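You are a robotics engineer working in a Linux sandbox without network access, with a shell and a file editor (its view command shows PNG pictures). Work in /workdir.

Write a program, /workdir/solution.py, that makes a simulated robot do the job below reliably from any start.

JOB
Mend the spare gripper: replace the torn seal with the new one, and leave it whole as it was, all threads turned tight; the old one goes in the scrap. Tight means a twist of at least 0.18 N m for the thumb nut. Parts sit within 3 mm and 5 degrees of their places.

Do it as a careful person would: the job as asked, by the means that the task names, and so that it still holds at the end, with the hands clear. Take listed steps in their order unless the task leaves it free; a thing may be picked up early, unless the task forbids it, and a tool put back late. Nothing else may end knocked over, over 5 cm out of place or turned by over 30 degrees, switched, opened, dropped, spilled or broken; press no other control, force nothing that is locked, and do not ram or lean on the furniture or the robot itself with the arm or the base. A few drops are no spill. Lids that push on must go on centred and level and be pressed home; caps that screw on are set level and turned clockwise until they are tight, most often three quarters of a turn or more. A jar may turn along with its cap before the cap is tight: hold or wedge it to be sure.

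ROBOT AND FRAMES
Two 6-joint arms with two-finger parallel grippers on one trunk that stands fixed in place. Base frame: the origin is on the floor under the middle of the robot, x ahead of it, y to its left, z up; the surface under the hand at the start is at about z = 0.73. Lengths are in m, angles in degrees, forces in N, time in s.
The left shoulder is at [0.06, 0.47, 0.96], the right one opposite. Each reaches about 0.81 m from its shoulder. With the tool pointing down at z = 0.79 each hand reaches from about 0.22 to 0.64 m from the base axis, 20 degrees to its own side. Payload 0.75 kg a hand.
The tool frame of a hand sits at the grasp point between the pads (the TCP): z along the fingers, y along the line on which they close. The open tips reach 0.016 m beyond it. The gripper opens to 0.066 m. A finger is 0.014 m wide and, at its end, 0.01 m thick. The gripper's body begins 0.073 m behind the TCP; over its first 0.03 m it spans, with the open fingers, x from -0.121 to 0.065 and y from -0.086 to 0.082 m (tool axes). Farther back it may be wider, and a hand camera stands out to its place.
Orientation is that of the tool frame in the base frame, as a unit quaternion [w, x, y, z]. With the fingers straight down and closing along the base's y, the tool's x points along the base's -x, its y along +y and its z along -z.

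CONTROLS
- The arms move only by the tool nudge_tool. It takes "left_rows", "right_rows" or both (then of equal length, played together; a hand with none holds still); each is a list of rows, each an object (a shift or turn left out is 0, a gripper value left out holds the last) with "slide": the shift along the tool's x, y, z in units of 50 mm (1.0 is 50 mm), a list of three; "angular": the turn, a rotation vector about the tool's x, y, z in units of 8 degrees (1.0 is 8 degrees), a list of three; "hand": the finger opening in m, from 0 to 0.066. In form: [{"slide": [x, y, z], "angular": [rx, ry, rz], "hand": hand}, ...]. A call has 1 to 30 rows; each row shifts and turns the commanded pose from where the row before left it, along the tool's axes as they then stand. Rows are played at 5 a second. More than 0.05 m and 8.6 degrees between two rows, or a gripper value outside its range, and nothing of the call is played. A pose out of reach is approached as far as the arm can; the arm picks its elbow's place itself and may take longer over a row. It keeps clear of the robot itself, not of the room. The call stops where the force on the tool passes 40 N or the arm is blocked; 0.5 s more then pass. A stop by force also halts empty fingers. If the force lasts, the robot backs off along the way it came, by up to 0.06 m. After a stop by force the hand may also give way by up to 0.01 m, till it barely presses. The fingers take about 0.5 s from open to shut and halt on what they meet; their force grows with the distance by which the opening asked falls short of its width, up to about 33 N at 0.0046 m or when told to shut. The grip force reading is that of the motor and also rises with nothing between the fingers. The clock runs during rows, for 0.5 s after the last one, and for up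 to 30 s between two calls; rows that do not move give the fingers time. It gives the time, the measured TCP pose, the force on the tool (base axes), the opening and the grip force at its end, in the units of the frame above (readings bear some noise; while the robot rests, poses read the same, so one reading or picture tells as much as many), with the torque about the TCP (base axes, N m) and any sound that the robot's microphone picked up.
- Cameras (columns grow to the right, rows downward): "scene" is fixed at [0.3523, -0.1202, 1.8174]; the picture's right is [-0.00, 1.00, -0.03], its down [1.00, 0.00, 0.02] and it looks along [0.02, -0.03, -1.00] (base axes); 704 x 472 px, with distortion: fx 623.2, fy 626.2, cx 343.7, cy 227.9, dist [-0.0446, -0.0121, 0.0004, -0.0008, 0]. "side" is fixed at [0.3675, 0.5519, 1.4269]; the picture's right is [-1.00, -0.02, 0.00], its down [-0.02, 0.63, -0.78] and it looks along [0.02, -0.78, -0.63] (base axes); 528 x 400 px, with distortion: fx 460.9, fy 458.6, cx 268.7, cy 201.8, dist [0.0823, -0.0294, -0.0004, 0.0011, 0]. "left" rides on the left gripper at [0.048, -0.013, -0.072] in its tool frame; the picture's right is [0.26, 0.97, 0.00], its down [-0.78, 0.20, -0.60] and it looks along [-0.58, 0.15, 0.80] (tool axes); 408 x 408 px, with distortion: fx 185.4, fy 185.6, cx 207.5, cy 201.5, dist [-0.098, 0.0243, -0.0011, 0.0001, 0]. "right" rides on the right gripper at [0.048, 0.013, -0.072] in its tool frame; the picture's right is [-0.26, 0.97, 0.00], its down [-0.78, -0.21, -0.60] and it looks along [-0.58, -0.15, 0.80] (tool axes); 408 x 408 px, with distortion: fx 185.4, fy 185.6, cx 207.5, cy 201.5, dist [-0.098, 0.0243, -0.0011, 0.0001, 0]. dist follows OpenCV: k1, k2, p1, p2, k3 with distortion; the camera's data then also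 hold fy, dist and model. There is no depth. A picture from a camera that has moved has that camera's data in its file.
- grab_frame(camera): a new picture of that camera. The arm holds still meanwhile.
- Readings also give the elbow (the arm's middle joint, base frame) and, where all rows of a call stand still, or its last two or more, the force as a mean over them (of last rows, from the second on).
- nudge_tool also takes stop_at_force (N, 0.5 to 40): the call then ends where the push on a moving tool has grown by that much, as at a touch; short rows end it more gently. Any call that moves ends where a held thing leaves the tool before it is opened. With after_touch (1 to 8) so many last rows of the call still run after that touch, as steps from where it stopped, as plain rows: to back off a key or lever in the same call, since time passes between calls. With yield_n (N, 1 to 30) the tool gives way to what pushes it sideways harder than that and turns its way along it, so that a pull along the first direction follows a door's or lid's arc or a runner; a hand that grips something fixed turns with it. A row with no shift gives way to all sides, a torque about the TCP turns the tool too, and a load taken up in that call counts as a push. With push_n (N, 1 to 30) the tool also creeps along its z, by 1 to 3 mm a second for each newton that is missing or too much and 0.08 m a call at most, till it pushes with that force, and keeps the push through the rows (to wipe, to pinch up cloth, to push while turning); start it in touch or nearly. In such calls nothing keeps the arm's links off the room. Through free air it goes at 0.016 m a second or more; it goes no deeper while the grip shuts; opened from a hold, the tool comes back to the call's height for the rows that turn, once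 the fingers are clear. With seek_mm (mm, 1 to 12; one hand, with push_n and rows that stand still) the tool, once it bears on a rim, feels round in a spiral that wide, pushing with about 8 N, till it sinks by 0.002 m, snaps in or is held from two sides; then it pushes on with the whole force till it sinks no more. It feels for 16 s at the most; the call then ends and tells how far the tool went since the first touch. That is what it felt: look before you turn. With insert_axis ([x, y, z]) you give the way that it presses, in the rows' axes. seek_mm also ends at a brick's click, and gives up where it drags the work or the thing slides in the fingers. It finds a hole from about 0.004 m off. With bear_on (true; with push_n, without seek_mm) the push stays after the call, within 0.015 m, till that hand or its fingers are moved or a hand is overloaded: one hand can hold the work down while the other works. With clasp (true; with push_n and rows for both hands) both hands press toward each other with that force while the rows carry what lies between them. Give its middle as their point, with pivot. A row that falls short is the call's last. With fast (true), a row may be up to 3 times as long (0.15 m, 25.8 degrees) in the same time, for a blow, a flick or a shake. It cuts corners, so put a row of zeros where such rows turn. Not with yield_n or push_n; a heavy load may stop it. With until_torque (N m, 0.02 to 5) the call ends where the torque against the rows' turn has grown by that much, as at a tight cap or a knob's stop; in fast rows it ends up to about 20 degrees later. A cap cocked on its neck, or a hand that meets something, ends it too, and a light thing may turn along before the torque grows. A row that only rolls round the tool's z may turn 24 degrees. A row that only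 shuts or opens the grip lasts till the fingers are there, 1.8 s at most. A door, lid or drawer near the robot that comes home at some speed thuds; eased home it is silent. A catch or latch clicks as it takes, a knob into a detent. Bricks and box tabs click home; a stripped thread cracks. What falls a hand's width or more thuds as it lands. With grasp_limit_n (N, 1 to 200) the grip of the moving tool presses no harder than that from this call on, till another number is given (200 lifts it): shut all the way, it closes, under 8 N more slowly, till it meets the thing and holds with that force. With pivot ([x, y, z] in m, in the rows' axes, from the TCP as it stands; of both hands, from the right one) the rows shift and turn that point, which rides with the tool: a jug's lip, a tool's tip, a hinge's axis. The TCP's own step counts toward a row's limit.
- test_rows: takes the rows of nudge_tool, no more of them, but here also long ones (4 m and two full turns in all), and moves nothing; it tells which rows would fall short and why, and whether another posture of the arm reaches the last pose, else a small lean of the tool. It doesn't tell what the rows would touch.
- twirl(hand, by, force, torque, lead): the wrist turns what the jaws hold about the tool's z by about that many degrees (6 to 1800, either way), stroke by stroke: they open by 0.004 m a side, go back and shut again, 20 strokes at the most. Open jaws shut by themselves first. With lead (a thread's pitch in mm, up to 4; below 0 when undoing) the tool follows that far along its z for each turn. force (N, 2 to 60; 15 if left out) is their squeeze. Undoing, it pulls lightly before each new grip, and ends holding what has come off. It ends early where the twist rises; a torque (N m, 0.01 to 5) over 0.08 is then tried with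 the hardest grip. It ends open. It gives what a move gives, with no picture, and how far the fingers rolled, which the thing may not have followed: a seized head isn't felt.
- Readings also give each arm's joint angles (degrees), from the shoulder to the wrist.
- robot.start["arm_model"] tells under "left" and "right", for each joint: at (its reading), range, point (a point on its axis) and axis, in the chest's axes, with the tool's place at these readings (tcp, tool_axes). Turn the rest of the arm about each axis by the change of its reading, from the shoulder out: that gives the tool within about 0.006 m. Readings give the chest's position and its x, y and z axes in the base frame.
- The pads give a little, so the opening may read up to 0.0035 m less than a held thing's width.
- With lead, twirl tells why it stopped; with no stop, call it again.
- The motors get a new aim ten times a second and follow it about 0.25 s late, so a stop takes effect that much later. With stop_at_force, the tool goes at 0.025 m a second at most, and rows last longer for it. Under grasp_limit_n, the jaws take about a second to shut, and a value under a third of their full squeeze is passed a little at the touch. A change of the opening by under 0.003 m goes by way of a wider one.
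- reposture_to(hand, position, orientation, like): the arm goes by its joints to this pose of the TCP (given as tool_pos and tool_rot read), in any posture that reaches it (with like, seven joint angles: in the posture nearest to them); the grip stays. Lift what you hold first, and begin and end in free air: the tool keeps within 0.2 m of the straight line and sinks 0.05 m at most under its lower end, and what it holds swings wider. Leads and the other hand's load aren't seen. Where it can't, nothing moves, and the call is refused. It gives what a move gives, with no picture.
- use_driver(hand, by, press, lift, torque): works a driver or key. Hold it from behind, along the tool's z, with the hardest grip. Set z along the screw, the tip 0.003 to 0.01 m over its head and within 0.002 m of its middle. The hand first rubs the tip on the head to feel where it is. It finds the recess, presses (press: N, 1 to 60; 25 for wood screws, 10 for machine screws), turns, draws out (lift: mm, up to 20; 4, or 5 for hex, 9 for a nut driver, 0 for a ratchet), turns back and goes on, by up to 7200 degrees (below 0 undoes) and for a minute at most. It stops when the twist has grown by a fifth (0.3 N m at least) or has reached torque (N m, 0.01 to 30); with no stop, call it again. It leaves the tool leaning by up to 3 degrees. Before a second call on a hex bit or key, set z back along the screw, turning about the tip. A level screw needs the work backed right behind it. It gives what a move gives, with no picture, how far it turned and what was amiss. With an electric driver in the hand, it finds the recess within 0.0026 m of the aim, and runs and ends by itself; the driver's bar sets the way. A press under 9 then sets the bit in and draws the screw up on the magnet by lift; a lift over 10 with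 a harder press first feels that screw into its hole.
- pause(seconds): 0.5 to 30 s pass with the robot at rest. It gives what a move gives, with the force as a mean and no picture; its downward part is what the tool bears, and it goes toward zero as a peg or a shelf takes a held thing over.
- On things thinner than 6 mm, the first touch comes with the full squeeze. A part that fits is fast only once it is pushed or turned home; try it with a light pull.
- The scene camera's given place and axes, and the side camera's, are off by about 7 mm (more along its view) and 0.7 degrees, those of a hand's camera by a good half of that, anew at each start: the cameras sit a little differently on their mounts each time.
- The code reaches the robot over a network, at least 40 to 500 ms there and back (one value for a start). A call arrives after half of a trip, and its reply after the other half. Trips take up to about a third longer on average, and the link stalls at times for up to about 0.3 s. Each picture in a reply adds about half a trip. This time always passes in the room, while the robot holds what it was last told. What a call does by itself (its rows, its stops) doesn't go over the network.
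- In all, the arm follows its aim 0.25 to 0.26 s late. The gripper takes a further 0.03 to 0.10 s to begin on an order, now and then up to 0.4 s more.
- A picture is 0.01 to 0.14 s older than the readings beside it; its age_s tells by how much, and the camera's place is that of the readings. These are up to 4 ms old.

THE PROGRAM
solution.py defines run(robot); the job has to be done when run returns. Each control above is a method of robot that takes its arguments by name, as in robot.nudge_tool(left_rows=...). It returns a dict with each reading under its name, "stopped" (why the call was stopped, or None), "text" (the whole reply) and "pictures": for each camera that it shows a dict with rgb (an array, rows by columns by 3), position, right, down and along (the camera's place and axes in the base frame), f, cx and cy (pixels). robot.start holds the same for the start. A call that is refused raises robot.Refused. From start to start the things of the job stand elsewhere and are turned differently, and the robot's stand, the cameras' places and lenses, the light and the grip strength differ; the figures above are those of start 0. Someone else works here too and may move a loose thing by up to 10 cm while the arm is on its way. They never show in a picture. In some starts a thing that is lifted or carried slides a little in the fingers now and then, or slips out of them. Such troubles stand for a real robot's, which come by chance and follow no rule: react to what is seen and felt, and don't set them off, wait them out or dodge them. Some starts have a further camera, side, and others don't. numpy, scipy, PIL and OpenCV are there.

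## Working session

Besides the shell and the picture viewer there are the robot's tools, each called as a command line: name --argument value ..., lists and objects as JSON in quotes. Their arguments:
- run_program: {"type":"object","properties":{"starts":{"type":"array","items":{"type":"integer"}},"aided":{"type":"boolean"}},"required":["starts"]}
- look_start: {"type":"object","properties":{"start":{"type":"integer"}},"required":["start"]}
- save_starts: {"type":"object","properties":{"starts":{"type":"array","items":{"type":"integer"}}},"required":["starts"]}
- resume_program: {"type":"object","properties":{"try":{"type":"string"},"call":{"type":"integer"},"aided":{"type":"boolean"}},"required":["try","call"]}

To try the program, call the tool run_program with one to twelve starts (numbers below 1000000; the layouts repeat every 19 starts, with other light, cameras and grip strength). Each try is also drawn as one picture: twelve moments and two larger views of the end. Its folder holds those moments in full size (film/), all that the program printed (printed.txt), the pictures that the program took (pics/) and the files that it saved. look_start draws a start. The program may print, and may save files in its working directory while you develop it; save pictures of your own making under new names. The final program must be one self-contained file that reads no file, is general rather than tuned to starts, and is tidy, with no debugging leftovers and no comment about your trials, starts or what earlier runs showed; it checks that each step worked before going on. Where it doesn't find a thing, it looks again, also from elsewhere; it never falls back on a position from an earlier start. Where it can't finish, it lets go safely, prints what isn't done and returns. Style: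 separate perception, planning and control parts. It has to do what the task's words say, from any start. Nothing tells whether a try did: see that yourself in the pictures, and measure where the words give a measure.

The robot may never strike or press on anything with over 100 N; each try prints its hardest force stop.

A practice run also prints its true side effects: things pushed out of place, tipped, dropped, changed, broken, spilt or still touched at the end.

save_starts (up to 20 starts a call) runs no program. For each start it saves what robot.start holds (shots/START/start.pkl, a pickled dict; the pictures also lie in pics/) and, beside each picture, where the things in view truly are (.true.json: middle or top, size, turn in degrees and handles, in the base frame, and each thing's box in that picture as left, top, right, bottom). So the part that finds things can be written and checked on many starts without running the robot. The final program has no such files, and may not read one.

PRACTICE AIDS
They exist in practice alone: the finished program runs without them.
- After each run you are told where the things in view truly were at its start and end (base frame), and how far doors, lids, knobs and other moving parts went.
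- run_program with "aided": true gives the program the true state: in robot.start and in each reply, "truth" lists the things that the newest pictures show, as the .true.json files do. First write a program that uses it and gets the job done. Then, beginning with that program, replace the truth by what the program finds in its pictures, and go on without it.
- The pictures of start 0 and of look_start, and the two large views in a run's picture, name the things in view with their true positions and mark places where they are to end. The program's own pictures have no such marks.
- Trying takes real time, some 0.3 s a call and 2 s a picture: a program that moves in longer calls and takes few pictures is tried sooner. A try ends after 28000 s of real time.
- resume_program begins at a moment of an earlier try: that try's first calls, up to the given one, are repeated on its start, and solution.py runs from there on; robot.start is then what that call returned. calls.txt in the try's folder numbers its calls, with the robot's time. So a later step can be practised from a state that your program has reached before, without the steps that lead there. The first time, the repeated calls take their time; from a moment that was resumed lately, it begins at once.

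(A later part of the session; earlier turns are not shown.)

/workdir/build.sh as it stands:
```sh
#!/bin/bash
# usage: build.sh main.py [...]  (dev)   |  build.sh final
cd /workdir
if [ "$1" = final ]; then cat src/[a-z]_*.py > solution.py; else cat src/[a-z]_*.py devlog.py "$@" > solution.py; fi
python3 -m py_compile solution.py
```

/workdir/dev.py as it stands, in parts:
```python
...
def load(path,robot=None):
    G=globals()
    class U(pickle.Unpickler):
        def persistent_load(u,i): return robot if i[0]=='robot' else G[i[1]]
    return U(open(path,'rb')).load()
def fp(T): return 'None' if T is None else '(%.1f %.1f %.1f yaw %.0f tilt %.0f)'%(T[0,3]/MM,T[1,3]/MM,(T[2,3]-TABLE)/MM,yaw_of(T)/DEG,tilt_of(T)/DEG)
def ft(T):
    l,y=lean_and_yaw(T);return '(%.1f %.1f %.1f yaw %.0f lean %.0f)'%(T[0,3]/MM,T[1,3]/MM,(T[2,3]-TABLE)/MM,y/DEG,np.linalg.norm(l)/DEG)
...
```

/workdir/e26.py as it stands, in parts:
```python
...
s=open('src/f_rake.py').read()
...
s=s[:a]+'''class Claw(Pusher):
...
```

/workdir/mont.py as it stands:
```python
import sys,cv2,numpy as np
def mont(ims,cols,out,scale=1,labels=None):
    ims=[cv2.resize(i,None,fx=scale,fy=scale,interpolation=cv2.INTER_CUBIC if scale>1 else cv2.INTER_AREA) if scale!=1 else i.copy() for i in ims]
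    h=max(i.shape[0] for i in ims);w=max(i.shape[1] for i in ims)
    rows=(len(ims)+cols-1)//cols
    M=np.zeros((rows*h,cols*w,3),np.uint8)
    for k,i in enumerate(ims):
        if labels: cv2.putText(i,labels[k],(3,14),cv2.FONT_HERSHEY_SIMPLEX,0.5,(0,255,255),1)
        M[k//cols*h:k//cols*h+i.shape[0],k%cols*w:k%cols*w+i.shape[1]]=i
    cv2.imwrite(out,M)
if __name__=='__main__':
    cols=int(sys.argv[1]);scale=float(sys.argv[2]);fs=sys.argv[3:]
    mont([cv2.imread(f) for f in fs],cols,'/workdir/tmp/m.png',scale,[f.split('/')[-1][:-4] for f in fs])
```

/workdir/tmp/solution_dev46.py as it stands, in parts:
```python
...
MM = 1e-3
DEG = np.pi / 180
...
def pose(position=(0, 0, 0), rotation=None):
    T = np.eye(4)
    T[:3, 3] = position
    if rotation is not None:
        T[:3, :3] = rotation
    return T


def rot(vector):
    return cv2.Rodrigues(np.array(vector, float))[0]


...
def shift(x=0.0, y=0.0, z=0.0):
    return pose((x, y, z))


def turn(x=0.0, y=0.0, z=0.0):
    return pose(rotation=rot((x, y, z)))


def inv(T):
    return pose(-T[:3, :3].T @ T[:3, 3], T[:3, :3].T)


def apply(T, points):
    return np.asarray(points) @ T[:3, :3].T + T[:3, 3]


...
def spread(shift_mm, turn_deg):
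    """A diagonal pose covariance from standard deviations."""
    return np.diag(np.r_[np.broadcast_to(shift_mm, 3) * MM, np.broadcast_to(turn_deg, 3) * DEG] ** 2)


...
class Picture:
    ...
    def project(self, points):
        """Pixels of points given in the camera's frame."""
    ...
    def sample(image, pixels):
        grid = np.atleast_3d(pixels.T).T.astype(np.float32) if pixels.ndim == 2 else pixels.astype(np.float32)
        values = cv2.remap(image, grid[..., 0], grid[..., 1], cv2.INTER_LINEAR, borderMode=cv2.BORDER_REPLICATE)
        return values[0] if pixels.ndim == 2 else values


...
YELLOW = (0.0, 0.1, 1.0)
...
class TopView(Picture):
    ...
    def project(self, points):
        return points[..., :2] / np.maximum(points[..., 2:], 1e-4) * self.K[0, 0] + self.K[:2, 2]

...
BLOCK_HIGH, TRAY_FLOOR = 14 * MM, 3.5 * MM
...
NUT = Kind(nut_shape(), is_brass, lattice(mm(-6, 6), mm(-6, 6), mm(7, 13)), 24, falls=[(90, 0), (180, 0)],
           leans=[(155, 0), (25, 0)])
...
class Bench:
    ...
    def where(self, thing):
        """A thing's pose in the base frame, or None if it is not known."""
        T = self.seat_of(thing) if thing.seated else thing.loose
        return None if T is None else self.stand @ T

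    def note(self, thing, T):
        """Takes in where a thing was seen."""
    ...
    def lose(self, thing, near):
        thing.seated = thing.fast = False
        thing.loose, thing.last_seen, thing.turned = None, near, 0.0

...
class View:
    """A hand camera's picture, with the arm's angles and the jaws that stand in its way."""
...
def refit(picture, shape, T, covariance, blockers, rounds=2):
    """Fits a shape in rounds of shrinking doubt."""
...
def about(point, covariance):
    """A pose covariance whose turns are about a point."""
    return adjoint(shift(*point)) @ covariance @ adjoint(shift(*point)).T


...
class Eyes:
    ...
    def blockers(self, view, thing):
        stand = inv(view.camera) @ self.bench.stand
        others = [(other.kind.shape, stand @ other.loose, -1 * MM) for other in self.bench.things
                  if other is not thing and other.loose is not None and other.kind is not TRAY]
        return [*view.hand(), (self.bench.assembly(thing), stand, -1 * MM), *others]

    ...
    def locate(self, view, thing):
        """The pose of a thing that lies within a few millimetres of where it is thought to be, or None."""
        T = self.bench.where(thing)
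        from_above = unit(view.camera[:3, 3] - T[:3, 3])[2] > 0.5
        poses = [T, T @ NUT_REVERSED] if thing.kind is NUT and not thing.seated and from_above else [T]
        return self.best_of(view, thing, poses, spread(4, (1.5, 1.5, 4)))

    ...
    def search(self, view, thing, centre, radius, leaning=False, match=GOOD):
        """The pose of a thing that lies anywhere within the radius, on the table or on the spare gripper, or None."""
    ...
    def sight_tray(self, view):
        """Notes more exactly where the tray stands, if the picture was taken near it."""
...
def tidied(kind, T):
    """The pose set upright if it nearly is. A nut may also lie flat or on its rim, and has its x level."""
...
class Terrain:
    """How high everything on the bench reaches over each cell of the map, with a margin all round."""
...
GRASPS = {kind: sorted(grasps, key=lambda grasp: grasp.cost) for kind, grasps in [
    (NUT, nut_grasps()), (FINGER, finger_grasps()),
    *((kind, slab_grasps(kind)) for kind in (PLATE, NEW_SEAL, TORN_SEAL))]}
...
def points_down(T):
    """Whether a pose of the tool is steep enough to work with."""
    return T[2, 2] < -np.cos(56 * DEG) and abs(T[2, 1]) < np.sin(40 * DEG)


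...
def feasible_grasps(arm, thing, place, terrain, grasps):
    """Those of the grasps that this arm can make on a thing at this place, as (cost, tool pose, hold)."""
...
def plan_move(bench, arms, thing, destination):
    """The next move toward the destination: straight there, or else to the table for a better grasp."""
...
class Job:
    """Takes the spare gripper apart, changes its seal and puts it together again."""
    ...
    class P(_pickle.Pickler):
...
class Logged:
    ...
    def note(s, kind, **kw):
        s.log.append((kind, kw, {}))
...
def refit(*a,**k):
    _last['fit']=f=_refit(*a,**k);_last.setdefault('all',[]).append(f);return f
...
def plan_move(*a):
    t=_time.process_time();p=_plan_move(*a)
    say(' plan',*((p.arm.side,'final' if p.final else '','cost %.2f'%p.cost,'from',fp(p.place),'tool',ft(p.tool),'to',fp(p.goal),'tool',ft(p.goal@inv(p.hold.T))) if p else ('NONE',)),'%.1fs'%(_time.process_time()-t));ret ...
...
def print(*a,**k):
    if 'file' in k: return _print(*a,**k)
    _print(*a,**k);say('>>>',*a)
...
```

```bash
cd /workdir && for f in dev.py x_res.py x_r.py x_monkey.py x_ck.py x_hook.py t52.py ed.py; do echo "== $f"; cat $f; done
```

```text
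== dev.py
import glob,pickle,json,sys,os
for _f in sorted(glob.glob(os.environ.get('SRC','/workdir/src')+'/[a-z]_*.py')):
    exec(compile(open(_f).read(),_f,'exec'))
from mont import mont
np.set_printoptions(precision=2,suppress=True,linewidth=170)
def load_pic(path):
    d=json.load(open(path+'.json')); d['rgb']=cv2.imread(path+'.png')[:,:,::-1]
    return Picture(d)
def overlay(pic,items,scale=4,box=None,pad=15,size=None,gamma=1.0):
    outs=[Outline(pic,s,T,b) for s,T,b in items]
    px=np.concatenate([o.pixel for o in outs])
    if box is None:
        if len(px)==0: box=(0,0,pic.width,pic.height)
        else:
            lo=np.maximum(px.min(0)-pad,0).astype(int);hi=np.minimum(px.max(0)+pad,[pic.width,pic.height]).astype(int)
            box=(lo[0],lo[1],hi[0],hi[1])
    if size: scale=size/max(box[2]-box[0],box[3]-box[1])
    im=cv2.resize(pic.rgb[box[1]:box[3],box[0]:box[2],::-1],None,fx=scale,fy=scale,interpolation=cv2.INTER_CUBIC)
    im=(255*(im/255.)**gamma).astype(np.uint8)
    cols=[(0,255,0),(255,0,255),(255,255,0),(0,128,255)]
    for k,o in enumerate(outs):
        for p in o.pixel:
            q=((p-box[:2]+.5)*scale-.5)*16
            cv2.circle(im,(int(q[0]),int(q[1])),16,cols[k%4],-1,cv2.LINE_AA,4)
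    return im
def fmt(t): return '[%s | %s]'%(' '.join('%6.1f'%(x/MM) for x in t[:3]),' '.join('%5.1f'%(x/DEG) for x in t[3:]))
def qpose(p,q): return pose(p,Rotation.from_quat([q[1],q[2],q[3],q[0]]).as_matrix())
def bundle(build,par,free,groups,rounds=4,sig=0.7,prior_sd=2.0,verbose=True):
    """build(par,key)->Shape; groups: dict(T,prior,cov,views=[(pic,key,blockers)])"""
    p0=dict(par)
    for it in range(rounds):
        n=len(free);H=np.eye(n)/prior_sd**2;g=np.array([(p0[k]-par[k])/prior_sd**2 for k in free]);back=[];ss=0;sw=0
        cache={}
        for G in groups:
            A=np.zeros((6+n,6+n));b=np.zeros(6+n)
            for pic,key,bl in G['views']:
                if key not in cache:
                    s=build(par,key);ds=[]
                    for k in free:
                        e=1e-4
                        s2=build({**par,k:par[k]+e},key)
                        if len(s2.point)!=len(s.point): e=-e;s2=build({**par,k:par[k]+e},key)
                        ds.append((s2.point-s.point)/e)
                    cache[key]=(s,np.array(ds))
                s,ds=cache[key]
                o=Outline(pic,s,G['T'],bl)
                if len(o.index)<5: continue
                ev=EdgeEvidence(pic,o,4)
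                w,aim=ev.equations(np.zeros(len(o.index)),sig)
                J=np.c_[o.jacobian,np.einsum('knj,nj->nk',ds[:,o.index],o.jacobian[:,:3])]
                ss+=w@aim**2;sw+=w.sum()
                w=w/0.5**2
                A+=J.T@(J*w[:,None]);b+=J.T@(w*aim)
            P=np.linalg.inv(G['cov']);A[:6,:6]+=P;b[:6]+=P@gap(G['T'],G['prior'])
            Ai=np.linalg.inv(A[:6,:6])
            H+=A[6:,6:]-A[6:,:6]@Ai@A[:6,6:];g+=b[6:]-A[6:,:6]@Ai@b[:6]
            back.append((Ai,A[:6,6:],b[:6]))
        d=np.linalg.solve(H,g);sd=np.sqrt(np.diag(np.linalg.inv(H)))
        for k,x in zip(free,d): par[k]+=x
        for G,(Ai,B,b) in zip(groups,back): G['T']=G['T']@step(Ai@(b-B@d))
    if verbose: print('rms %.3f n %.0f'%(np.sqrt(ss/sw),sw),' '.join('%s=%.2f(%.2f)'%(k,par[k],s) for k,s in zip(free,sd)))
    return par
def load(path,robot=None):
    G=globals()
    class U(pickle.Unpickler):
        def persistent_load(u,i): return robot if i[0]=='robot' else G[i[1]]
    return U(open(path,'rb')).load()
def fp(T): return 'None' if T is None else '(%.1f %.1f %.1f yaw %.0f tilt %.0f)'%(T[0,3]/MM,T[1,3]/MM,(T[2,3]-TABLE)/MM,yaw_of(T)/DEG,tilt_of(T)/DEG)
def ft(T):
    l,y=lean_and_yaw(T);return '(%.1f %.1f %.1f yaw %.0f lean %.0f)'%(T[0,3]/MM,T[1,3]/MM,(T[2,3]-TABLE)/MM,y/DEG,np.linalg.norm(l)/DEG)
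def load_run(d):
    log=load(d+'/log.pkl')
    files=sorted(f[:-4] for f in glob.glob(d+'/pics/*.png') if not os.path.basename(f).startswith('000_'))
    k=len(files)-sum(len(r.get('pictures') or {}) for n,_,r in log if n!='start')
    for name,kw,r in log:
        for c in (r.get('pictures') or {}):
            if name=='start': r['pictures'][c]['file']=d+'/pics/000_'+c
            else:
                assert files[k].endswith(c),(files[k],c); r['pictures'][c]['file']=files[k];k+=1
    return log
== x_res.py
def main(robot):
    def tw(r): 
        R=reading_pose(r,'right');return '%.3f'%(-R[:3,2]@r['right_moment'])
    z={'slide':[0,0,0]}
    for k in range(4): say('still',tw(robot.nudge_tool(right_rows=[z])),tw(robot.nudge_tool(right_rows=[z]*6)))
    for k in range(30):
        r=robot.nudge_tool(right_rows=[{'angular':[0,0,.5]},z,z,z,z]);say('q5 %.1f'%r['right_joint angles'][6],tw(r),r['right_gripper_width'],r['right_wrist_force'])
    say(r['text'])
== x_r.py

Bench.spare_margins=2
def main(robot):
    import glob
    t=robot.start['time']
    run,ck={399:('22',5),630:('28',8),917:('30',10)}[min((399,630,917),key=lambda k:abs(k-t))]
    job=robot.restore('/workdir/runs/034_start%s/ck_%02d.pkl'%(run,ck))
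    for arm in job.arms: arm.reply=robot.start
    if run=='22':
        a=job.arms[0];a.reply=robot.pause(seconds=.5)
        for arm in job.arms: arm.reply=a.reply
        a.command=reading_pose(a.reply,a.side);a.friction.doubt_command(a.q,1*DEG)
        job.bench.lose(job.bench.torn,a.tool[:3,3]);job.steps=job.steps[:1]
    else: job.steps=job.steps[:1]
    Job.__init__=lambda s,robot:s.__dict__.update(job.__dict__)
    Job.survey=lambda s:0
    _run(robot)
== x_monkey.py

import random as _random
RATE={'thumb nut':.022,'finger':.003,'cover plate':.008,'new seal':.008,'torn seal':.008}
_send=Arm.send
_rng=_random.Random()
def _send_drop(s,rows,**o):
    if s.held and len(rows)>3 and DROPS[0]<4:
        for k in range(1,len(rows)-2):
            if _rng.random()<RATE[s.held.thing.name]:
                held=s.held
                stopped=_send(s,rows[:k-1],**o) if k>30 else None
                if stopped: return stopped
                s.held=None;DROPS[0]+=1
                stopped=_send(s,[*rows[k-1 if k>30 else 0:k],(rows[k][0],min(OPEN,s.width+.008)),*rows[k+1:k+2]])
                s.held=held
                if stopped: return stopped
                at=s.tool@held.T;vv=s.tool[:3,:3]@rows[k][0][:3]/.2
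                _send(s,[(np.zeros(6),None)]*4)
                ROBOT.grab_frame(camera='scene')
                name=_TRUE.get(held.thing.name,held.thing.name)
                say('  !! MONKEY dropped',held.thing.name,'at',fp(at),'v',vv,'now',[(np.round(np.array(t['centre'])*1e3-(0,0,730)).tolist(),t.get('tilt')) for t in ROBOT.truth if t['name']==name and 'centre' in t])
                raise Slipped(f"the {held.thing.name} slipped out of the jaws")
    return _send(s,rows,**o)
DROPS=[0]
Arm.send=_send_drop
== x_ck.py
CK='/workdir/runs/024_start26/ck_08.pkl'
NUT_I=1
== x_hook.py
def main(robot):
    job=robot.restore('/workdir/runs/041_start107/ck_07.pkl')
    for arm in job.arms:
        arm.reply=robot.start;arm.command=arm.linkage.tool(arm.friction.aim(arm.q));arm.friction.doubt_command(arm.q,.5*DEG)
    job.steps=job.steps[:1]
    job.bench.lose(job.bench.plate,np.array([.23,-.23,.73]))
    Job.__init__=lambda s,robot:s.__dict__.update(job.__dict__)
    Job.survey=lambda s:0
    _run(robot)
== t52.py
import numpy as np, solution as S, time
from solution import *
class R: pass
job=S._load('/workdir/runs/041_start107/ck_07.pkl',R())[1]
b=job.bench
for x,y,yw in ((.2375,-.2625,-4),(.227,-.223,-2),(.225,-.3,0),(.26,-.27,15),(.23,-.12,0)):
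  b.note(b.plate,upright((x,y,b.level),yw*DEG));t=time.time()
  p=S._plan_push(b,job.arms,b.plate)
  print(x,y,yw,*((type(p[0]).__name__,p[0].arm.side,bool(p[0].rake),ft(p[1]),ft(p[2])) if p else ('NONE',)),'%.1fs'%(time.time()-t))
== ed.py
def sub(path, old, new):
    path=path if '/' in path or path.endswith('.py') else __import__('glob').glob('/workdir/src/%s*.py'%path)[0]
    s=open(path).read(); assert s.count(old)==1,(path,old,s.count(old)); open(path,'w').write(s.replace(old,new))
```

```bash
cd /workdir && cat src/b_vision.py
```

```text
# ----------------------------------------------------------------------------
# Perception: pictures, shapes and the edge fit
# ----------------------------------------------------------------------------

class Picture:
    """One camera picture with its lens and the pose that was reported for it."""

    def __init__(self, data):
        self.rgb = np.ascontiguousarray(data["rgb"][:, :, :3], np.uint8)
        self.height, self.width = self.rgb.shape[:2]
        self.K = np.array([[data["f"], 0, data["cx"]], [0, data.get("fy", data["f"]), data["cy"]], [0, 0, 1.0]])
        self.dist = np.array(data.get("dist", np.zeros(5)), float)
        axes = np.array([data["right"], data["down"], data["along"]], float).T
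        self.reported = pose(data["position"], Rotation.from_matrix(axes).as_matrix())
        self.lab = self._balanced_lab()
        smooth = cv2.GaussianBlur(self.lab, (0, 0), 0.6)
        self.dx = cv2.Scharr(smooth, cv2.CV_32F, 1, 0, scale=1 / 32)
        self.dy = cv2.Scharr(smooth, cv2.CV_32F, 0, 1, scale=1 / 32)

    def _balanced_lab(self):
        """Lab colours, scaled so that the bench and the walls come out a fixed neutral grey."""
        rgb = self.rgb.astype(np.float32) / 255
        flat = rgb[::3, ::3].reshape(-1, 3)
        top, low = flat.max(1), flat.min(1)
        plain = (top - low < 0.33 * top) & (top < 0.98) & (top > 0.45 * np.percentile(top, 90))
        grey = np.median(flat[plain] if plain.sum() > 50 else flat, 0) + 1e-3
        return cv2.cvtColor(np.clip(rgb * (0.62 / grey).astype(np.float32), 0, 1), cv2.COLOR_RGB2Lab)

    def project(self, points):
        """Pixels of points given in the camera's frame."""
        z = np.maximum(points[..., 2], 1e-4)
        x, y = np.clip(points[..., 0] / z, -3, 3), np.clip(points[..., 1] / z, -3, 3)
        k1, k2, p1, p2, k3 = self.dist
        r2 = x * x + y * y
        bounded = np.minimum(r2, 2.0 * (self.width / self.K[0, 0]) ** 2 / 3)
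        radial = 1 + bounded * (k1 + bounded * (k2 + bounded * k3))
        u = x * radial + 2 * p1 * x * y + p2 * (r2 + 2 * x * x)
        v = y * radial + 2 * p2 * x * y + p1 * (r2 + 2 * y * y)
        return np.stack([u * self.K[0, 0] + self.K[0, 2], v * self.K[1, 1] + self.K[1, 2]], -1)

    def inside(self, pixels, border=2):
        u, v = pixels[..., 0], pixels[..., 1]
        return (u > border) & (v > border) & (u < self.width - 1 - border) & (v < self.height - 1 - border)

    @staticmethod
    def sample(image, pixels):
        grid = np.atleast_3d(pixels.T).T.astype(np.float32) if pixels.ndim == 2 else pixels.astype(np.float32)
        values = cv2.remap(image, grid[..., 0], grid[..., 1], cv2.INTER_LINEAR, borderMode=cv2.BORDER_REPLICATE)
        return values[0] if pixels.ndim == 2 else values


# What an edge looks like: the direction, in Lab, in which the inside differs from the outside.
ANY = (0.0, 0.0, 0.0)
DARK = (-1.0, 0.0, 0.0)
YELLOW = (0.0, 0.1, 1.0)
BLUE = (0.0, 0.0, -1.0)
NAVY = (-0.7, 0.0, -0.7)
RED = (0.0, 1.0, 0.3)


class Shape:
    """Edge samples of a rigid thing, and the convex solids with which it hides others."""

    FIELDS = ("point", "tangent", "face", "wall", "outward", "look", "outline_only")

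    def __init__(self):
        self.samples = {name: [] for name in self.FIELDS}
        self.solids = []
        self.corners = []

    def add(self, point, tangent, face, wall, outward=None, look=ANY, outline_only=False):
        """Edge points between two faces; `outward` leads away from the side that `look` describes. Some edges show
        only where they are part of the outline."""
        count = len(point)
        outward = wall if outward is None else outward
        for name, value in zip(self.FIELDS, (point, unit(tangent), unit(face), unit(wall), unit(outward), look)):
            self.samples[name].append(np.broadcast_to(np.asarray(value, float), (count, 3)))
        self.samples["outline_only"].append(np.full(count, outline_only))

    def line(self, a, b, face, wall, pitch=2.5 * MM, **options):
        a, b = np.asarray(a, float), np.asarray(b, float)
        count = max(2, round(float(np.linalg.norm(b - a)) / pitch))
        t = (np.arange(count)[:, None] + 1) / (count + 1)
        self.add(a + t * (b - a), b - a, face, wall, **options)

    def circle(self, centre, radius, up, hole=False, count=32, **options):
        angle = (np.arange(count) + 0.5) * 2 * np.pi / count
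        radial = np.c_[np.cos(angle), np.sin(angle), np.zeros(count)]
        wall = -radial if hole else radial
        face = np.array([0, 0, up])
        self.add(np.asarray(centre) + radius * radial, np.cross([0, 0, 1], radial), face,
                 face if hole else wall, outward=-wall if hole else None, **options)

    def opening(self, centre, half_x, half_y, **options):
        """The rim of a rectangular hole in a face that looks up."""
        signs = np.array([[1, 1, 0], [-1, 1, 0], [-1, -1, 0], [1, -1, 0]])
        corner = np.asarray(centre) + signs * [half_x, half_y, 0]
        for k in range(4):
            outward = signs[k] + signs[(k + 1) % 4]
            self.line(corner[k], corner[(k + 1) % 4], (0, 0, 1), (0, 0, 1), outward=outward, **options)

    def solid(self, corners):
        corners = np.asarray(corners, float)
        self.solids.append(np.unique(np.round(ConvexHull(corners).equations, 7), axis=0))
        self.corners.append(corners)

    def block(self, low, high, z0, z1, top=None, edges="tsb", **options):
        """A box, or with `top` a tapered one; `edges` picks its top, side and bottom edges."""
        def ring(lo, hi, z):
            return np.array([[hi[0], hi[1], z], [lo[0], hi[1], z], [lo[0], lo[1], z], [hi[0], lo[1], z]])
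        under, over = ring(low, high, z0), ring(*(top or (low, high)), z1)
        walls = [np.cross(under[(k + 1) % 4] - under[k], over[k] - under[k]) for k in range(4)]
        for k in range(4):
            following = (k + 1) % 4
            if "t" in edges:
                self.line(over[k], over[following], (0, 0, 1), walls[k], **options)
            if "b" in edges:
                self.line(under[k], under[following], (0, 0, -1), walls[k], **options)
            if "s" in edges:
                self.line(under[k], over[k], walls[k - 1], walls[k], **options)
        self.solid(np.r_[under, over])

    def cylinder(self, centre, radius, z0, z1):
        angle = np.arange(12) * np.pi / 6
        ring = np.asarray(centre) + radius * np.c_[np.cos(angle), np.sin(angle)]
        self.solid(np.r_[np.c_[ring, np.full(12, z0)], np.c_[ring, np.full(12, z1)]])

    def include(self, other, T=np.eye(4)):
        for name in self.FIELDS:
            value = getattr(other, name)
            if name == "point":
                value = apply(T, value)
            elif name in ("tangent", "face", "wall", "outward"):
                value = value @ T[:3, :3].T
            self.samples[name].append(value)
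        for corners in other.corners:
            self.solid(apply(T, corners))
        return self

    def done(self):
        for name, parts in self.samples.items():
            setattr(self, name, np.concatenate(parts) if parts else np.zeros((0, 3)))
        most = max(map(len, self.solids))
        self.planes = np.array([np.resize(planes, (most, 4)) for planes in self.solids], np.float32).transpose(1, 0, 2)
        return self

    def thinned(self, count):
        """A copy with at most so many samples."""
        thin = Shape()
        thin.planes = self.planes
        for name in self.FIELDS:
            setattr(thin, name, getattr(self, name)[::len(self.point) // count + 1])
        return thin

    def hides(self, eye, points, margin=0.0):
        """Which of the points cannot be seen from the eye; all in the shape's frame."""
        start = np.float32(self.planes[..., :3] @ eye + self.planes[..., 3] - margin)[..., None]
        rate = self.planes[..., :3] @ np.float32(points - eye).T + np.float32(1e-12)
        crossing = -start / rate
        enter = np.where(rate < 0, crossing, 0).max(0)
        leave = np.where(rate < 0, 1, crossing).min(0)
        return (np.maximum(enter, 0) < np.minimum(leave, 1)).any(0)


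class Outline:
    """The visible edge samples of a shape at pose T in the camera's frame, and how they move with it."""

    def __init__(self, picture, shape, T, blockers=(), spacing=1.5):
        eye = inv(T)[:3, 3]
        sight = unit(eye - shape.point)
        grazing = 0.4 * np.all(shape.face == shape.wall, 1)
        front_face = np.sum(sight * shape.face, 1) > grazing
        front_wall = np.sum(sight * shape.wall, 1) > grazing
        keep = front_face | front_wall
        keep &= ~(shape.outline_only & front_face & front_wall)
        seen = apply(T, shape.point)
        pixel = picture.project(seen)
        keep &= picture.inside(pixel, 3) & (seen[:, 2] > 0.01)
        index = np.flatnonzero(keep)
        index = index[~shape.hides(eye, shape.point[index], -0.15 * MM)]
        for blocker, place, margin in blockers:
            back = inv(place)
            index = index[~blocker.hides(back[:3, 3], apply(back, seen[index]), margin)]
        R, point = T[:3, :3], shape.point[index]
        seen, pixel = seen[index], pixel[index]
        lens = np.stack([(picture.project(seen + 1e-5 * axis) - pixel) / 1e-5 for axis in R.T], -1)

        def flow(direction):
            return np.einsum("nij,nj->ni", lens, direction[index])

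        along = flow(shape.tangent)
        normal = unit(along[:, ::-1] * [1, -1])
        outline = (front_face != front_wall)[index, None]
        away = np.where(outline, flow(shape.face + shape.wall), flow(shape.outward))
        normal *= np.where(np.sum(normal * away, 1) < 0, -1, 1)[:, None]
        pull = np.einsum("ni,nij->nj", normal, lens)
        self.index, self.pixel, self.normal = index, pixel, normal
        self.jacobian = np.c_[pull, np.cross(point, pull)]
        self.look = shape.look[index]
        self.weight = np.clip(np.linalg.norm(along, axis=1) * 2.5 * MM / spacing, 0.1, 1)


class EdgeEvidence:
    """Colour steps found across each sample of an outline, within `reach` pixels."""

    PITCH = 0.5
    FAINT, CLEAR = 0.8, 3.0

    def __init__(self, picture, outline, reach):
        self.outline = outline
        self.offset = np.arange(-reach, reach + 0.01, self.PITCH)
        normal = outline.normal[:, None]
        tangent = normal[..., ::-1] * [1, -1]
        grid = outline.pixel[:, None] + self.offset[None, :, None] * normal
        dx = sum(picture.sample(picture.dx, grid + side * tangent) for side in (-0.7, 0.7)) / 2
        dy = sum(picture.sample(picture.dy, grid + side * tangent) for side in (-0.7, 0.7)) / 2
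        across = dx * normal[..., :1] + dy * normal[..., 1:]
        lengthwise = dx * tangent[..., :1] + dy * tangent[..., 1:]
        look = outline.look[:, None]
        free = ~outline.look.any(1)[:, None]
        strength = np.where(free, np.linalg.norm(across, axis=2), -np.sum(across * look, 2))
        askew = np.where(free, np.linalg.norm(lengthwise, axis=2), np.abs(np.sum(lengthwise * look, 2)))
        before, here, after = strength[:, :-2], strength[:, 1:-1], strength[:, 2:]
        peak = (here > before) & (here >= after) & (here > self.FAINT)
        straight = np.clip(2 - 3.5 * askew[:, 1:-1] / np.maximum(here, 1e-6), 0, 1)
        excess = np.maximum(here - self.FAINT, 0)
        quality = np.where(peak, straight * excess / (excess + self.CLEAR), 0)
        where = self.offset[1:-1] + self.PITCH * 0.5 * (before - after) / np.minimum(before - 2 * here + after, -1e-9)
        best = np.argsort(-quality, 1)[:, :max(3, int(reach // 2) + 2)]
        self.quality = np.take_along_axis(quality, best, 1)
        self.where = np.where(self.quality > 0, np.take_along_axis(where, best, 1), 1e3)

    def support(self, moved, sigma):
        """Support from each candidate step when the samples have moved so many pixels."""
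        return self.quality * np.exp(-0.5 * ((self.where - moved[..., None]) / sigma) ** 2)

    def score(self, moved, sigma):
        return np.log1p(self.support(moved, sigma).max(-1) / 0.15) @ self.outline.weight

    def equations(self, moved, sigma):
        """Weights and aims (pixels) of the samples for one step of the robust fit."""
        support = self.support(moved, sigma)
        share = support / (support.sum(1, keepdims=True) + 0.1)
        total = share.sum(1)
        return total * self.outline.weight, (share * self.where).sum(1) / np.maximum(total, 1e-9)


class Fit:
    """A shape's pose in the camera's frame, how firmly the edges fix it, and what share of how many were found."""

    def __init__(self, T, information, match, count, score):
        self.T, self.information, self.match, self.count, self.score = T, information, match, count, score


EDGE_NOISE = 0.9


def settle_edges(evidence, twist, prior_twist, prior_information, sigmas):
    """Robust least squares on linearised edges; returns the twist and the edges' information."""
    J = evidence.outline.jacobian
    for sigma in sigmas:
        weight, aim = evidence.equations(J @ twist, sigma)
        weight = weight / max(EDGE_NOISE, sigma) ** 2
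        information = J.T @ (J * weight[:, None])
        twist = np.linalg.solve(information + prior_information,
                                J.T @ (weight * aim) + prior_information @ prior_twist)
    return twist, information


def polish(picture, shape, T, prior, prior_information, blockers, rounds=2):
    """Draws the shape onto the nearest edges."""
    for _ in range(rounds):
        outline = Outline(picture, shape, T, blockers)
        if len(outline.index) < 6:
            return None
        evidence = EdgeEvidence(picture, outline, 3.5)
        twist, information = settle_edges(evidence, np.zeros(6), gap(T, prior), prior_information, (1.0, 0.8, 0.6, 0.6))
        T = T @ step(twist)
    moved = outline.jacobian @ twist
    off = gap(prior, T)
    count = outline.weight.sum()
    match = (evidence.support(moved, 0.8).max(1) > 0.12) @ outline.weight / count
    score = 0.5 * (evidence.score(moved, 0.7) - 0.35 * count) - 0.5 * off @ prior_information @ off
    return Fit(T, information, match, count, score)


def fit_shape(picture, shape, prior, covariance, blockers=(), tries=4):
    """The most likely pose of a shape near a prior one, both in the camera's frame; None if out of sight."""
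    outline = Outline(picture, shape, prior, blockers)
    if len(outline.index) < 6:
        return None
    J = outline.jacobian
    prior_information = np.linalg.inv(covariance)
    doubt = np.percentile(np.sqrt(np.einsum("ni,ij,nj->n", J, covariance, J)), 80)
    evidence = EdgeEvidence(picture, outline, float(np.clip(np.ceil(2.5 * doubt + 2), 4, 16)))
    normal = np.random.default_rng(0).standard_normal((300, 6))
    normal[0] = 0
    twists = normal @ np.linalg.cholesky(covariance).T
    coarse = float(np.clip(0.4 * doubt, 1.0, 2.5))
    ranking = np.argsort(-(0.5 * evidence.score(twists @ J.T, coarse) - 0.25 * np.sum(normal ** 2, 1)))
    found = []
    for k in [0, *ranking[:3 * tries]]:
        twist, _ = settle_edges(evidence, twists[k], np.zeros(6), prior_information, np.geomspace(coarse, 0.7, 6))
        found.append((0.5 * evidence.score(J @ twist, 0.8) - 0.5 * twist @ prior_information @ twist, twist))
    kept = []
    for _, twist in sorted(found, key=lambda entry: -entry[0]):
        if all(np.abs(J @ (twist - other)).max() > 1.0 for other in kept):
            kept.append(twist)
    fits = [polish(picture, shape, prior @ step(twist), prior, prior_information, blockers) for twist in kept[:tries]]
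    return max((fit for fit in fits if fit), key=lambda fit: fit.score, default=None)


class TopView(Picture):
    """A picture redrawn on the table's plane, as if its camera had looked straight down."""

    CELL = 2 * MM
    WAYS = 16

    def __init__(self, picture, camera, level, low, high):
        eye = camera[:3, 3]
        x, y = np.meshgrid(np.arange(low[0], high[0], self.CELL), np.arange(low[1], high[1], self.CELL), indexing="ij")
        seen = apply(inv(camera), np.stack([x, y, np.full_like(x, level)], -1))
        pixel = picture.project(seen)
        self.valid = picture.inside(pixel) & (seen[..., 2] > 0.02)
        self.grain = np.linalg.norm(seen, axis=2) ** 1.5 / np.sqrt(eye[2] - level) / picture.K[0, 0]
        self.camera = pose(eye, [[0, 1, 0], [1, 0, 0], [0, 0, -1]])
        self.height, self.width = x.shape
        focal, (row, column) = (eye[2] - level) / self.CELL, (eye[:2] - low) / self.CELL
        self.K = np.array([[focal, 0, column], [0, focal, row], [0, 0, 1]])
        self.lab = picture.sample(cv2.GaussianBlur(picture.lab, (0, 0), 0.6), pixel)
        smooth = cv2.GaussianBlur(self.lab, (0, 0), 0.7)
        gain = np.clip(self.grain / self.CELL, 1, 3).astype(np.float32)[..., None]
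        self.dx = cv2.Scharr(smooth, cv2.CV_32F, 1, 0, scale=1 / 32) * gain
        self.dy = cv2.Scharr(smooth, cv2.CV_32F, 0, 1, scale=1 / 32) * gain

    def project(self, points):
        return points[..., :2] / np.maximum(points[..., 2:], 1e-4) * self.K[0, 0] + self.K[:2, 2]

    def inside(self, pixels, border=0):
        return np.ones(pixels.shape[:-1], bool)

    def answers(self, look, slack):
        """For each way that an edge with this look may face, how well each cell speaks for one nearby."""
        maps = []
        for angle in np.arange(self.WAYS) * 2 * np.pi / self.WAYS:
            c, s = np.float32([np.cos(angle), np.sin(angle)])
            across, lengthwise = self.dx * c + self.dy * s, self.dy * c - self.dx * s
            if any(look):
                strength, askew = -across @ np.float32(look), np.abs(lengthwise @ np.float32(look))
            else:
                strength, askew = np.linalg.norm(across, axis=2), np.linalg.norm(lengthwise, axis=2)
            excess = np.maximum(strength - 0.7, 0)
            quality = excess / (excess + 1.5) * np.clip(2 - 3.2 * askew / np.maximum(strength, 1e-6), 0, 1)
            maps.append(cv2.GaussianBlur(cv2.dilate(quality, disc(slack / self.CELL)), (0, 0), 0.8))
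        clutter = cv2.blur(np.mean(maps, 0), (15, 15))
        return (np.array(maps) - clutter - 0.15) * self.valid


def disc(radius):
    side = 2 * int(round(radius)) + 1
    return cv2.getStructuringElement(cv2.MORPH_ELLIPSE, (side, side))


def sweep(top, shape, rests, tiles, slack):
    """Slides a shape, in each of the rests, over the tiles; returns the best pose on each, best first."""
    shape = shape.thinned(260)
    looks, layer = np.unique(shape.look, axis=0, return_inverse=True)
    maps = np.concatenate([top.answers(look, slack) for look in looks])
    back, found = inv(top.camera), []
    for centre, half in tiles:
        steps = np.arange(-half, half + 1e-6, 1.5 * slack)
        for rest in rests:
            T = shift(*centre) @ rest
            outline = Outline(top, shape, back @ T)
            index, normal = outline.index, outline.normal
            way = np.round(np.arctan2(normal[:, 1], normal[:, 0]) * top.WAYS / (2 * np.pi)).astype(int) % top.WAYS
            moved = top.K[0, 0] / apply(back @ T, shape.point[index])[:, 2:] * steps
            columns, rows = np.round(outline.pixel.T[..., None] + moved).astype(int)
            votes = maps[(layer.ravel()[index] * top.WAYS + way)[:, None, None],
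                         np.clip(rows, 0, top.height - 1)[:, :, None], np.clip(columns, 0, top.width - 1)[:, None]]
            score = np.tensordot(outline.weight / (outline.weight.sum() + 1e-9), votes, 1)
            row, column = np.unravel_index(score.argmax(), score.shape)
            found.append((score[row, column], shift(steps[row], steps[column]) @ T))
    return [T for _, T in sorted(found, key=lambda entry: -entry[0])]
```

```bash
cd /workdir && cat > x_short.py <<'E'

_init=Job.__init__
def _short(s,robot):
    _init(s,robot);s.steps=s.steps[:4];s.ATTEMPTS=3
Job.__init__=_short
E
./build.sh x_short.py
```

```text
(no output)
```

run_program --starts '[156]' --aided true

```text
start 156: the program ran to its end; ended at 364 s after 146 calls; force stops 0; side effects: none; picture: runs/049_start156/film.png
truly, at the start (base frame, m): seal middle [0.396, 0.103, 0.749], turned -78.0 degrees; cover plate middle [0.414, -0.13, 0.856], turned -90.0 degrees; thumb nut middle [0.414, -0.067, 0.869], turned -90.0 degrees; gripper finger middle [0.414, -0.107, 0.901], turned -90.0 degrees; thumb nut middle [0.414, -0.193, 0.869], turned -90.0 degrees; gripper finger middle [0.414, -0.153, 0.901], turned 90.0 degrees; torn seal middle [0.414, -0.13, 0.847], turned -90.0 degrees; scrap top [0.504, -0.4, 0.733], turned -90.0 degrees; seal block middle [0.396, 0.103, 0.737], turned -78.0 degrees; leaflet middle [0.675, -0.042, 0.863], turned -86.0 degrees; scrap tray middle [0.504, -0.4, 0.745], turned -90.0 degrees
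truly, at the end (base frame, m): seal middle [0.396, 0.103, 0.749], turned -78.0 degrees; cover plate middle [0.414, -0.13, 0.856], turned -90.0 degrees; thumb nut middle [0.294, -0.21, 0.738], turned -62.0 degrees; gripper finger middle [0.385, -0.502, 0.769], turned -150.0 degrees; thumb nut middle [0.295, -0.14, 0.738], turned -78.0 degrees; gripper finger middle [0.524, -0.23, 0.769], turned 120.0 degrees; torn seal middle [0.414, -0.13, 0.847], turned -90.0 degrees; scrap top [0.504, -0.4, 0.733], turned -90.0 degrees; scrap tray middle [0.504, -0.4, 0.745], turned -90.0 degrees; seal block middle [0.396, 0.103, 0.737], turned -78.0 degrees
```

```bash
cd /workdir && cat > t60.py <<'E'
from dev import *
import time
class R: pass
job=load('/workdir/runs/049_start156/ck_03.pkl',R())[1]
b=job.bench;arm=job.arms[0];eyes=job.hands.eyes
nut=b.nuts[1]
def view(n,width):
    p='/workdir/runs/048_start156/pics/%03d_right'%n
    d=json.load(open(p+'.json')); d['rgb']=cv2.imread(p+'.png')[:,:,::-1]
    arm.reply=dict(arm.reply);arm.reply['right_gripper_width']=width
    return View(arm,d)
if __name__=='__main__':
    b.lose(nut,np.array([.4,-.25,.73]))
    for n in (167,172,174,177,179,181,191,194,196,198,201,213,220,222,229,231,238,242,245):
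        v=view(n,.066);eyes.sight_tray(v)
        T=eyes.search(v,nut,np.array([.45,-.34,.73]),.12)
        print(n,fp(b.where(b.tray)),'nut',fp(T), None if T is None else (apply(T,NUT.middle)*1e3,T[:3,2]))
        if T is not None and n>185:
            b.note(nut,T);t=time.time();p=plan_move(b,job.arms,nut,'table');print('   plan',p and (ft(p.tool),p.cost),'%.1f'%(time.time()-t));b.lose(nut,np.array([.4,-.25,.73]))
E
python3 t60.py
```

```text
Traceback (most recent call last):
  File "/workdir/t60.py", line 4, in <module>
    job=load('/workdir/runs/049_start156/ck_03.pkl',R())[1]
        ~~~~^^^^^^^^^^^^^^^^^^^^^^^^^^^^^^^^^^^^^^^^^^^^
  File "/workdir/dev.py", line 67, in load
    return U(open(path,'rb')).load()
             ~~~~^^^^^^^^^^^
FileNotFoundError: [Errno 2] No such file or directory: '/workdir/runs/049_start156/ck_03.pkl'
```

```bash
cd /workdir && ls runs/049_start156; grep CHECKP runs/049_start156/dev.txt; sed -i 's/ck_03/ck_11/' t60.py; python3 t60.py
```

```text
calls.txt
ck_08.pkl
ck_09.pkl
ck_10.pkl
ck_11.pkl
dev.txt
film
film.png
log.pkl
pics
printed.txt
solution.py
  16   41 CHECKPOINT 08
  29   77 CHECKPOINT 09
  40  104 CHECKPOINT 10
  90  228 CHECKPOINT 11
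167 (504.7 -397.9 -3.1 yaw -1 tilt 0) nut None None
172 (504.7 -397.9 -3.1 yaw -1 tilt 0) nut None None
174 (504.7 -397.9 -3.1 yaw -1 tilt 0) nut None None
177 (504.7 -397.9 -3.1 yaw -1 tilt 0) nut None None
179 (504.7 -397.9 -3.1 yaw -1 tilt 0) nut None None
181 (504.0 -400.5 -3.1 yaw -0 tilt 0) nut (471.3 -372.3 12.6 yaw -105 tilt 90) (array([ 463.58, -370.27,  742.56]), array([-0.97,  0.26,  0.  ]))
191 (499.4 -394.7 -3.1 yaw -1 tilt 0) nut (444.4 -337.5 12.6 yaw 73 tilt 90) (array([ 452.01, -339.84,  742.56]), array([ 0.96, -0.29,  0.  ]))
   plan None 0.0
194 (499.3 -394.3 -3.1 yaw -1 tilt 0) nut None None
196 (499.5 -394.2 -3.1 yaw -1 tilt 0) nut (444.0 -337.0 12.6 yaw 73 tilt 90) (array([ 451.7 , -339.29,  742.56]), array([ 0.96, -0.29,  0.  ]))
   plan None 0.0
198 (499.5 -394.3 -3.1 yaw -1 tilt 0) nut (444.1 -337.3 12.6 yaw 74 tilt 90) (array([ 451.81, -339.43,  742.56]), array([ 0.96, -0.27,  0.  ]))
   plan ('(451.2 -341.4 20.3 yaw 74 lean 15)', np.float64(1.1477451328494745)) 9.3
201 (499.5 -394.3 -3.1 yaw -1 tilt 0) nut (444.3 -336.9 12.6 yaw 74 tilt 90) (array([ 451.99, -339.07,  742.56]), array([ 0.96, -0.28,  0.  ]))
   plan None 0.0
213 (499.4 -394.2 -3.1 yaw -1 tilt 0) nut (444.1 -336.8 12.6 yaw 74 tilt 90) (array([ 451.8 , -338.99,  742.56]), array([ 0.96, -0.27,  0.  ]))
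   plan ('(451.2 -341.0 20.3 yaw 74 lean 15)', np.float64(1.1475132859332118)) 5.9
220 (499.4 -394.2 -3.1 yaw -1 tilt 0) nut None None
222 (496.8 -392.9 -3.1 yaw -1 tilt 0) nut (444.5 -333.1 12.6 yaw 65 tilt 90) (array([ 451.74, -336.53,  742.56]), array([ 0.91, -0.42,  0.  ]))
   plan None 0.0
229 (496.8 -392.9 -3.1 yaw -1 tilt 0) nut None None
231 (496.9 -398.1 -3.1 yaw -1 tilt 0) nut (444.3 -337.5 12.6 yaw 74 tilt 90) (array([ 451.96, -339.81,  742.56]), array([ 0.96, -0.28,  0.  ]))
   plan None 0.0
238 (496.5 -394.5 -3.1 yaw -1 tilt 0) nut (442.7 -337.1 12.6 yaw 72 tilt 90) (array([ 450.29, -339.51,  742.56]), array([ 0.95, -0.3 ,  0.  ]))
   plan None 0.0
242 (499.6 -394.5 -3.1 yaw -2 tilt 0) nut None None
245 (496.9 -394.4 -3.1 yaw -1 tilt 0) nut (443.3 -333.1 12.6 yaw 62 tilt 90) (array([ 450.36, -336.82,  742.56]), array([ 0.89, -0.46,  0.  ]))
   plan None 0.0
```

```bash
cd /workdir && nproc && cat > t61.py <<'E'
from t60 import *
from multiprocessing import Pool
def place(rest,yaw,sx,sy,gapx=0,gapy=0):
    T=turn(z=yaw*DEG)@rest
    h=apply(T,NUT.hull)
    x=sx*(57*MM-gapx-(sx*h[:,0]).max()) if sx else 0
    y=sy*(102*MM-gapy-(sy*h[:,1]).max()) if sy else 0
    return tidied(NUT,b.where(b.tray)@shift(x,y,TRAY_FLOOR)@T)
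def ok(args):
    k,yaw,sx,sy,gx,gy=args
    T=place(NUT.rests[k],yaw,sx,sy,gx,gy);b.note(nut,T)
    ter=Terrain(b,nut)
    gs=[g for g in GRASPS[NUT] if any(points_down(r@g.T) for r in NUT.rests)]
    return any(any(feasible_grasps(a,nut,T,ter,gs)) for a in job.arms)
if __name__=='__main__':
    with Pool(8) as P:
      for name,k,yaws in (('upright',0,[0]),('reversed',2,[0]),('rim',1,range(0,360,15))):
        print(name)
        for sx,sy,gx,gy in [(0,0,0,0),(-1,0,0,0),(1,0,0,0),(0,1,0,0),(0,-1,0,0),(-1,0,.004,0),(-1,1,0,.04),(-1,1,0,.02),(-1,1,0,0),(1,-1,0,.02),(1,-1,0,0)]:
            r=P.map(ok,[(k,y,sx,sy,gx,gy) for y in yaws])
            print('  ',(sx,sy,gx,gy),''.join('#' if x else '.' for x in r))
E
time python3 t61.py
```

```text
2
upright
   (0, 0, 0, 0) #
   (-1, 0, 0, 0) #
   (1, 0, 0, 0) #
   (0, 1, 0, 0) #
   (0, -1, 0, 0) #
   (-1, 0, 0.004, 0) #
   (-1, 1, 0, 0.04) #
   (-1, 1, 0, 0.02) #
   (-1, 1, 0, 0) .
   (1, -1, 0, 0.02) #
   (1, -1, 0, 0) #
reversed
   (0, 0, 0, 0) #
   (-1, 0, 0, 0) #
   (1, 0, 0, 0) #
   (0, 1, 0, 0) #
   (0, -1, 0, 0) #
   (-1, 0, 0.004, 0) #
   (-1, 1, 0, 0.04) #
   (-1, 1, 0, 0.02) #
   (-1, 1, 0, 0) .
   (1, -1, 0, 0.02) #
   (1, -1, 0, 0) #
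rim
   (0, 0, 0, 0) ########################
   (-1, 0, 0, 0) #.....#.....#.....#.....
   (1, 0, 0, 0) #.....#.....#.....#.....
   (0, 1, 0, 0) #.....#.....#.....#.....
   (0, -1, 0, 0) #.....#.....#.....#.....
   (-1, 0, 0.004, 0) #.....#.....#...........
   (-1, 1, 0, 0.04) #.....#.....#.....#.....
   (-1, 1, 0, 0.02) #.....#.....#.....#.....
   (-1, 1, 0, 0) ........................
   (1, -1, 0, 0.02) #.....#.....#.....#.....
   (1, -1, 0, 0) ........................
real	0m3.957s
user	0m6.086s
sys	0m0.790s
```

```bash
cd /workdir && cat > t62.py <<'E'
from t60 import *
import itertools
TRUE=np.array([.452,-.3395,.7426]);
def run_all(tag):
    out=[]
    for n in (167,172,174,177,179,181,191,194,196,198,201,213,220,222,229,231,238,242,245,251,253):
        b.lose(nut,np.array([.4,-.25,.73]))
        v=view(n,.066);eyes.sight_tray(v)
        T=eyes.search(v,nut,np.array([.45,-.34,.73]),.12)
        out.append('%d:%s'%(n,'-' if T is None else '%.0f/%.0f/%.0f'%(*apply(T,NUT.middle)[:2]*1e3,np.arctan2(T[1,2],T[0,2])/DEG if abs(T[2,2])<.5 else 999)))
    print(tag,' '.join(out));out=[]
    T0=tidied(NUT,pose(TRUE-8*MM*np.array([.96,-.28,0]),rot((0,0,-16*DEG))@rot((0,90*DEG,0))))
    for n in (209,216,226,235,240,248,256):
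        b.note(nut,T0);v=view(n,.012)
        bl=eyes.blockers(v,nut)
        f=refit(v.picture,NUT.shape,inv(v.camera)@T0,about(NUT.middle,spread(4,(1.5,1.5,4))),bl)
        seen=apply(f.T,NUT.skin);c=NUT.colour(v.picture.sample(v.picture.lab,v.picture.project(seen))).mean()
        out.append('%d: m%.2f n%.0f c%.2f %s'%(n,f.match,f.count,c,eyes.locate(v,nut) is not None))
    print('   ',' | '.join(out))
base=NUT.shape.look.copy()
for look in ((0,.1,1),(0,-.3,.95),(0,-.5,.87),(0,-.7,.7),(.3,-.5,.8)):
    NUT.shape.look=np.where(np.all(base==YELLOW,1)[:,None],look,base)
    run_all(look)
v=view(191,.066);print(v.picture.lab[122,200],v.picture.lab[140,200],v.picture.lab[108,200],v.picture.lab[60,200])
v=view(209,.012);print(v.picture.lab[183,150],v.picture.lab[166,143],v.picture.lab[150,143],v.picture.lab[183,120])
E
time python3 t62.py
```

```text
(0, 0.1, 1) 167:- 172:- 174:- 177:- 179:- 181:464/-370/165 191:452/-340/-17 194:- 196:452/-339/-17 198:452/-339/-16 201:452/-339/-16 213:452/-339/-16 220:- 222:452/-337/-25 229:- 231:452/-340/-16 238:450/-340/-18 242:- 245:450/-337/-28 251:- 253:453/-340/-15
    209: m0.88 n34 c0.12 False | 216: m0.86 n35 c0.12 False | 226: m0.82 n38 c0.62 False | 235: m0.83 n36 c0.62 False | 240: m0.57 n51 c1.00 False | 248: m0.84 n38 c0.25 False | 256: m0.83 n35 c0.50 False
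(0, -0.3, 0.95) 167:465/-373/999 172:464/-371/166 174:- 177:- 179:- 181:464/-371/164 191:452/-340/-16 194:- 196:452/-339/-16 198:452/-340/-1 201:452/-339/-15 213:452/-339/-15 220:454/-341/1 222:452/-338/-17 229:- 231:452/-340/-16 238:450/-339/-17 242:- 245:448/-333/74 251:- 253:453/-340/-16
    209: m0.85 n34 c0.25 False | 216: m0.83 n35 c0.12 False | 226: m0.71 n38 c0.62 False | 235: m0.81 n36 c0.62 False | 240: m0.56 n51 c1.00 False | 248: m0.84 n38 c0.25 False | 256: m0.80 n35 c0.50 False
(0, -0.5, 0.87) 167:466/-376/999 172:464/-372/165 174:- 177:- 179:465/-372/164 181:464/-371/164 191:452/-340/-16 194:452/-340/-15 196:452/-339/-29 198:452/-340/-2 201:452/-339/-15 213:452/-339/-16 220:454/-341/0 222:452/-337/-25 229:- 231:452/-340/-17 238:450/-339/-17 242:- 245:448/-333/74 251:- 253:453/-340/-16
    209: m0.62 n34 c0.25 False | 216: m0.63 n35 c0.12 False | 226: m0.55 n38 c0.62 False | 235: m0.53 n36 c0.62 False | 240: m0.56 n51 c1.00 False | 248: m0.63 n38 c0.25 False | 256: m0.51 n35 c0.50 False
(0, -0.7, 0.7) 167:466/-376/999 172:464/-372/165 174:464/-371/164 177:- 179:465/-373/164 181:464/-371/164 191:452/-340/-15 194:452/-340/-15 196:452/-339/-16 198:452/-340/-2 201:452/-339/-15 213:- 220:453/-341/-0 222:452/-338/-26 229:- 231:- 238:450/-339/-17 242:- 245:447/-333/74 251:- 253:453/-341/-16
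    209: m0.38 n34 c0.25 False | 216: m0.43 n35 c0.12 False | 226: m0.45 n38 c0.62 False | 235: m0.42 n36 c0.62 False | 240: m0.58 n51 c1.00 False | 248: m0.45 n38 c0.25 False | 256: m0.40 n35 c0.38 False
(0.3, -0.5, 0.8) 167:466/-375/90 172:464/-372/166 174:464/-371/164 177:- 179:- 181:464/-371/164 191:452/-340/-16 194:451/-340/-1 196:452/-339/-16 198:452/-340/-1 201:452/-339/-15 213:452/-339/-16 220:454/-341/0 222:451/-338/-25 229:- 231:452/-340/-16 238:450/-340/-17 242:- 245:445/-338/-105 251:- 253:453/-341/-16
    209: m0.57 n35 c0.12 False | 216: m0.57 n35 c0.12 False | 226: m0.34 n38 c0.62 False | 235: m0.42 n36 c0.62 False | 240: m0.50 n51 c1.00 False | 248: m0.58 n38 c0.25 False | 256: m0.46 n35 c0.50 False
[44.85  6.42 43.36] [31.27 35.84 23.14] [34.92 32.86 19.5 ] [75.92 -0.02 -2.  ]
[58.53  6.78 48.84] [11.94 26.5  17.72] [42.26 31.52 15.88] [37.06 20.97  8.95]
real	2m42.012s
user	2m37.862s
sys	0m4.483s
```

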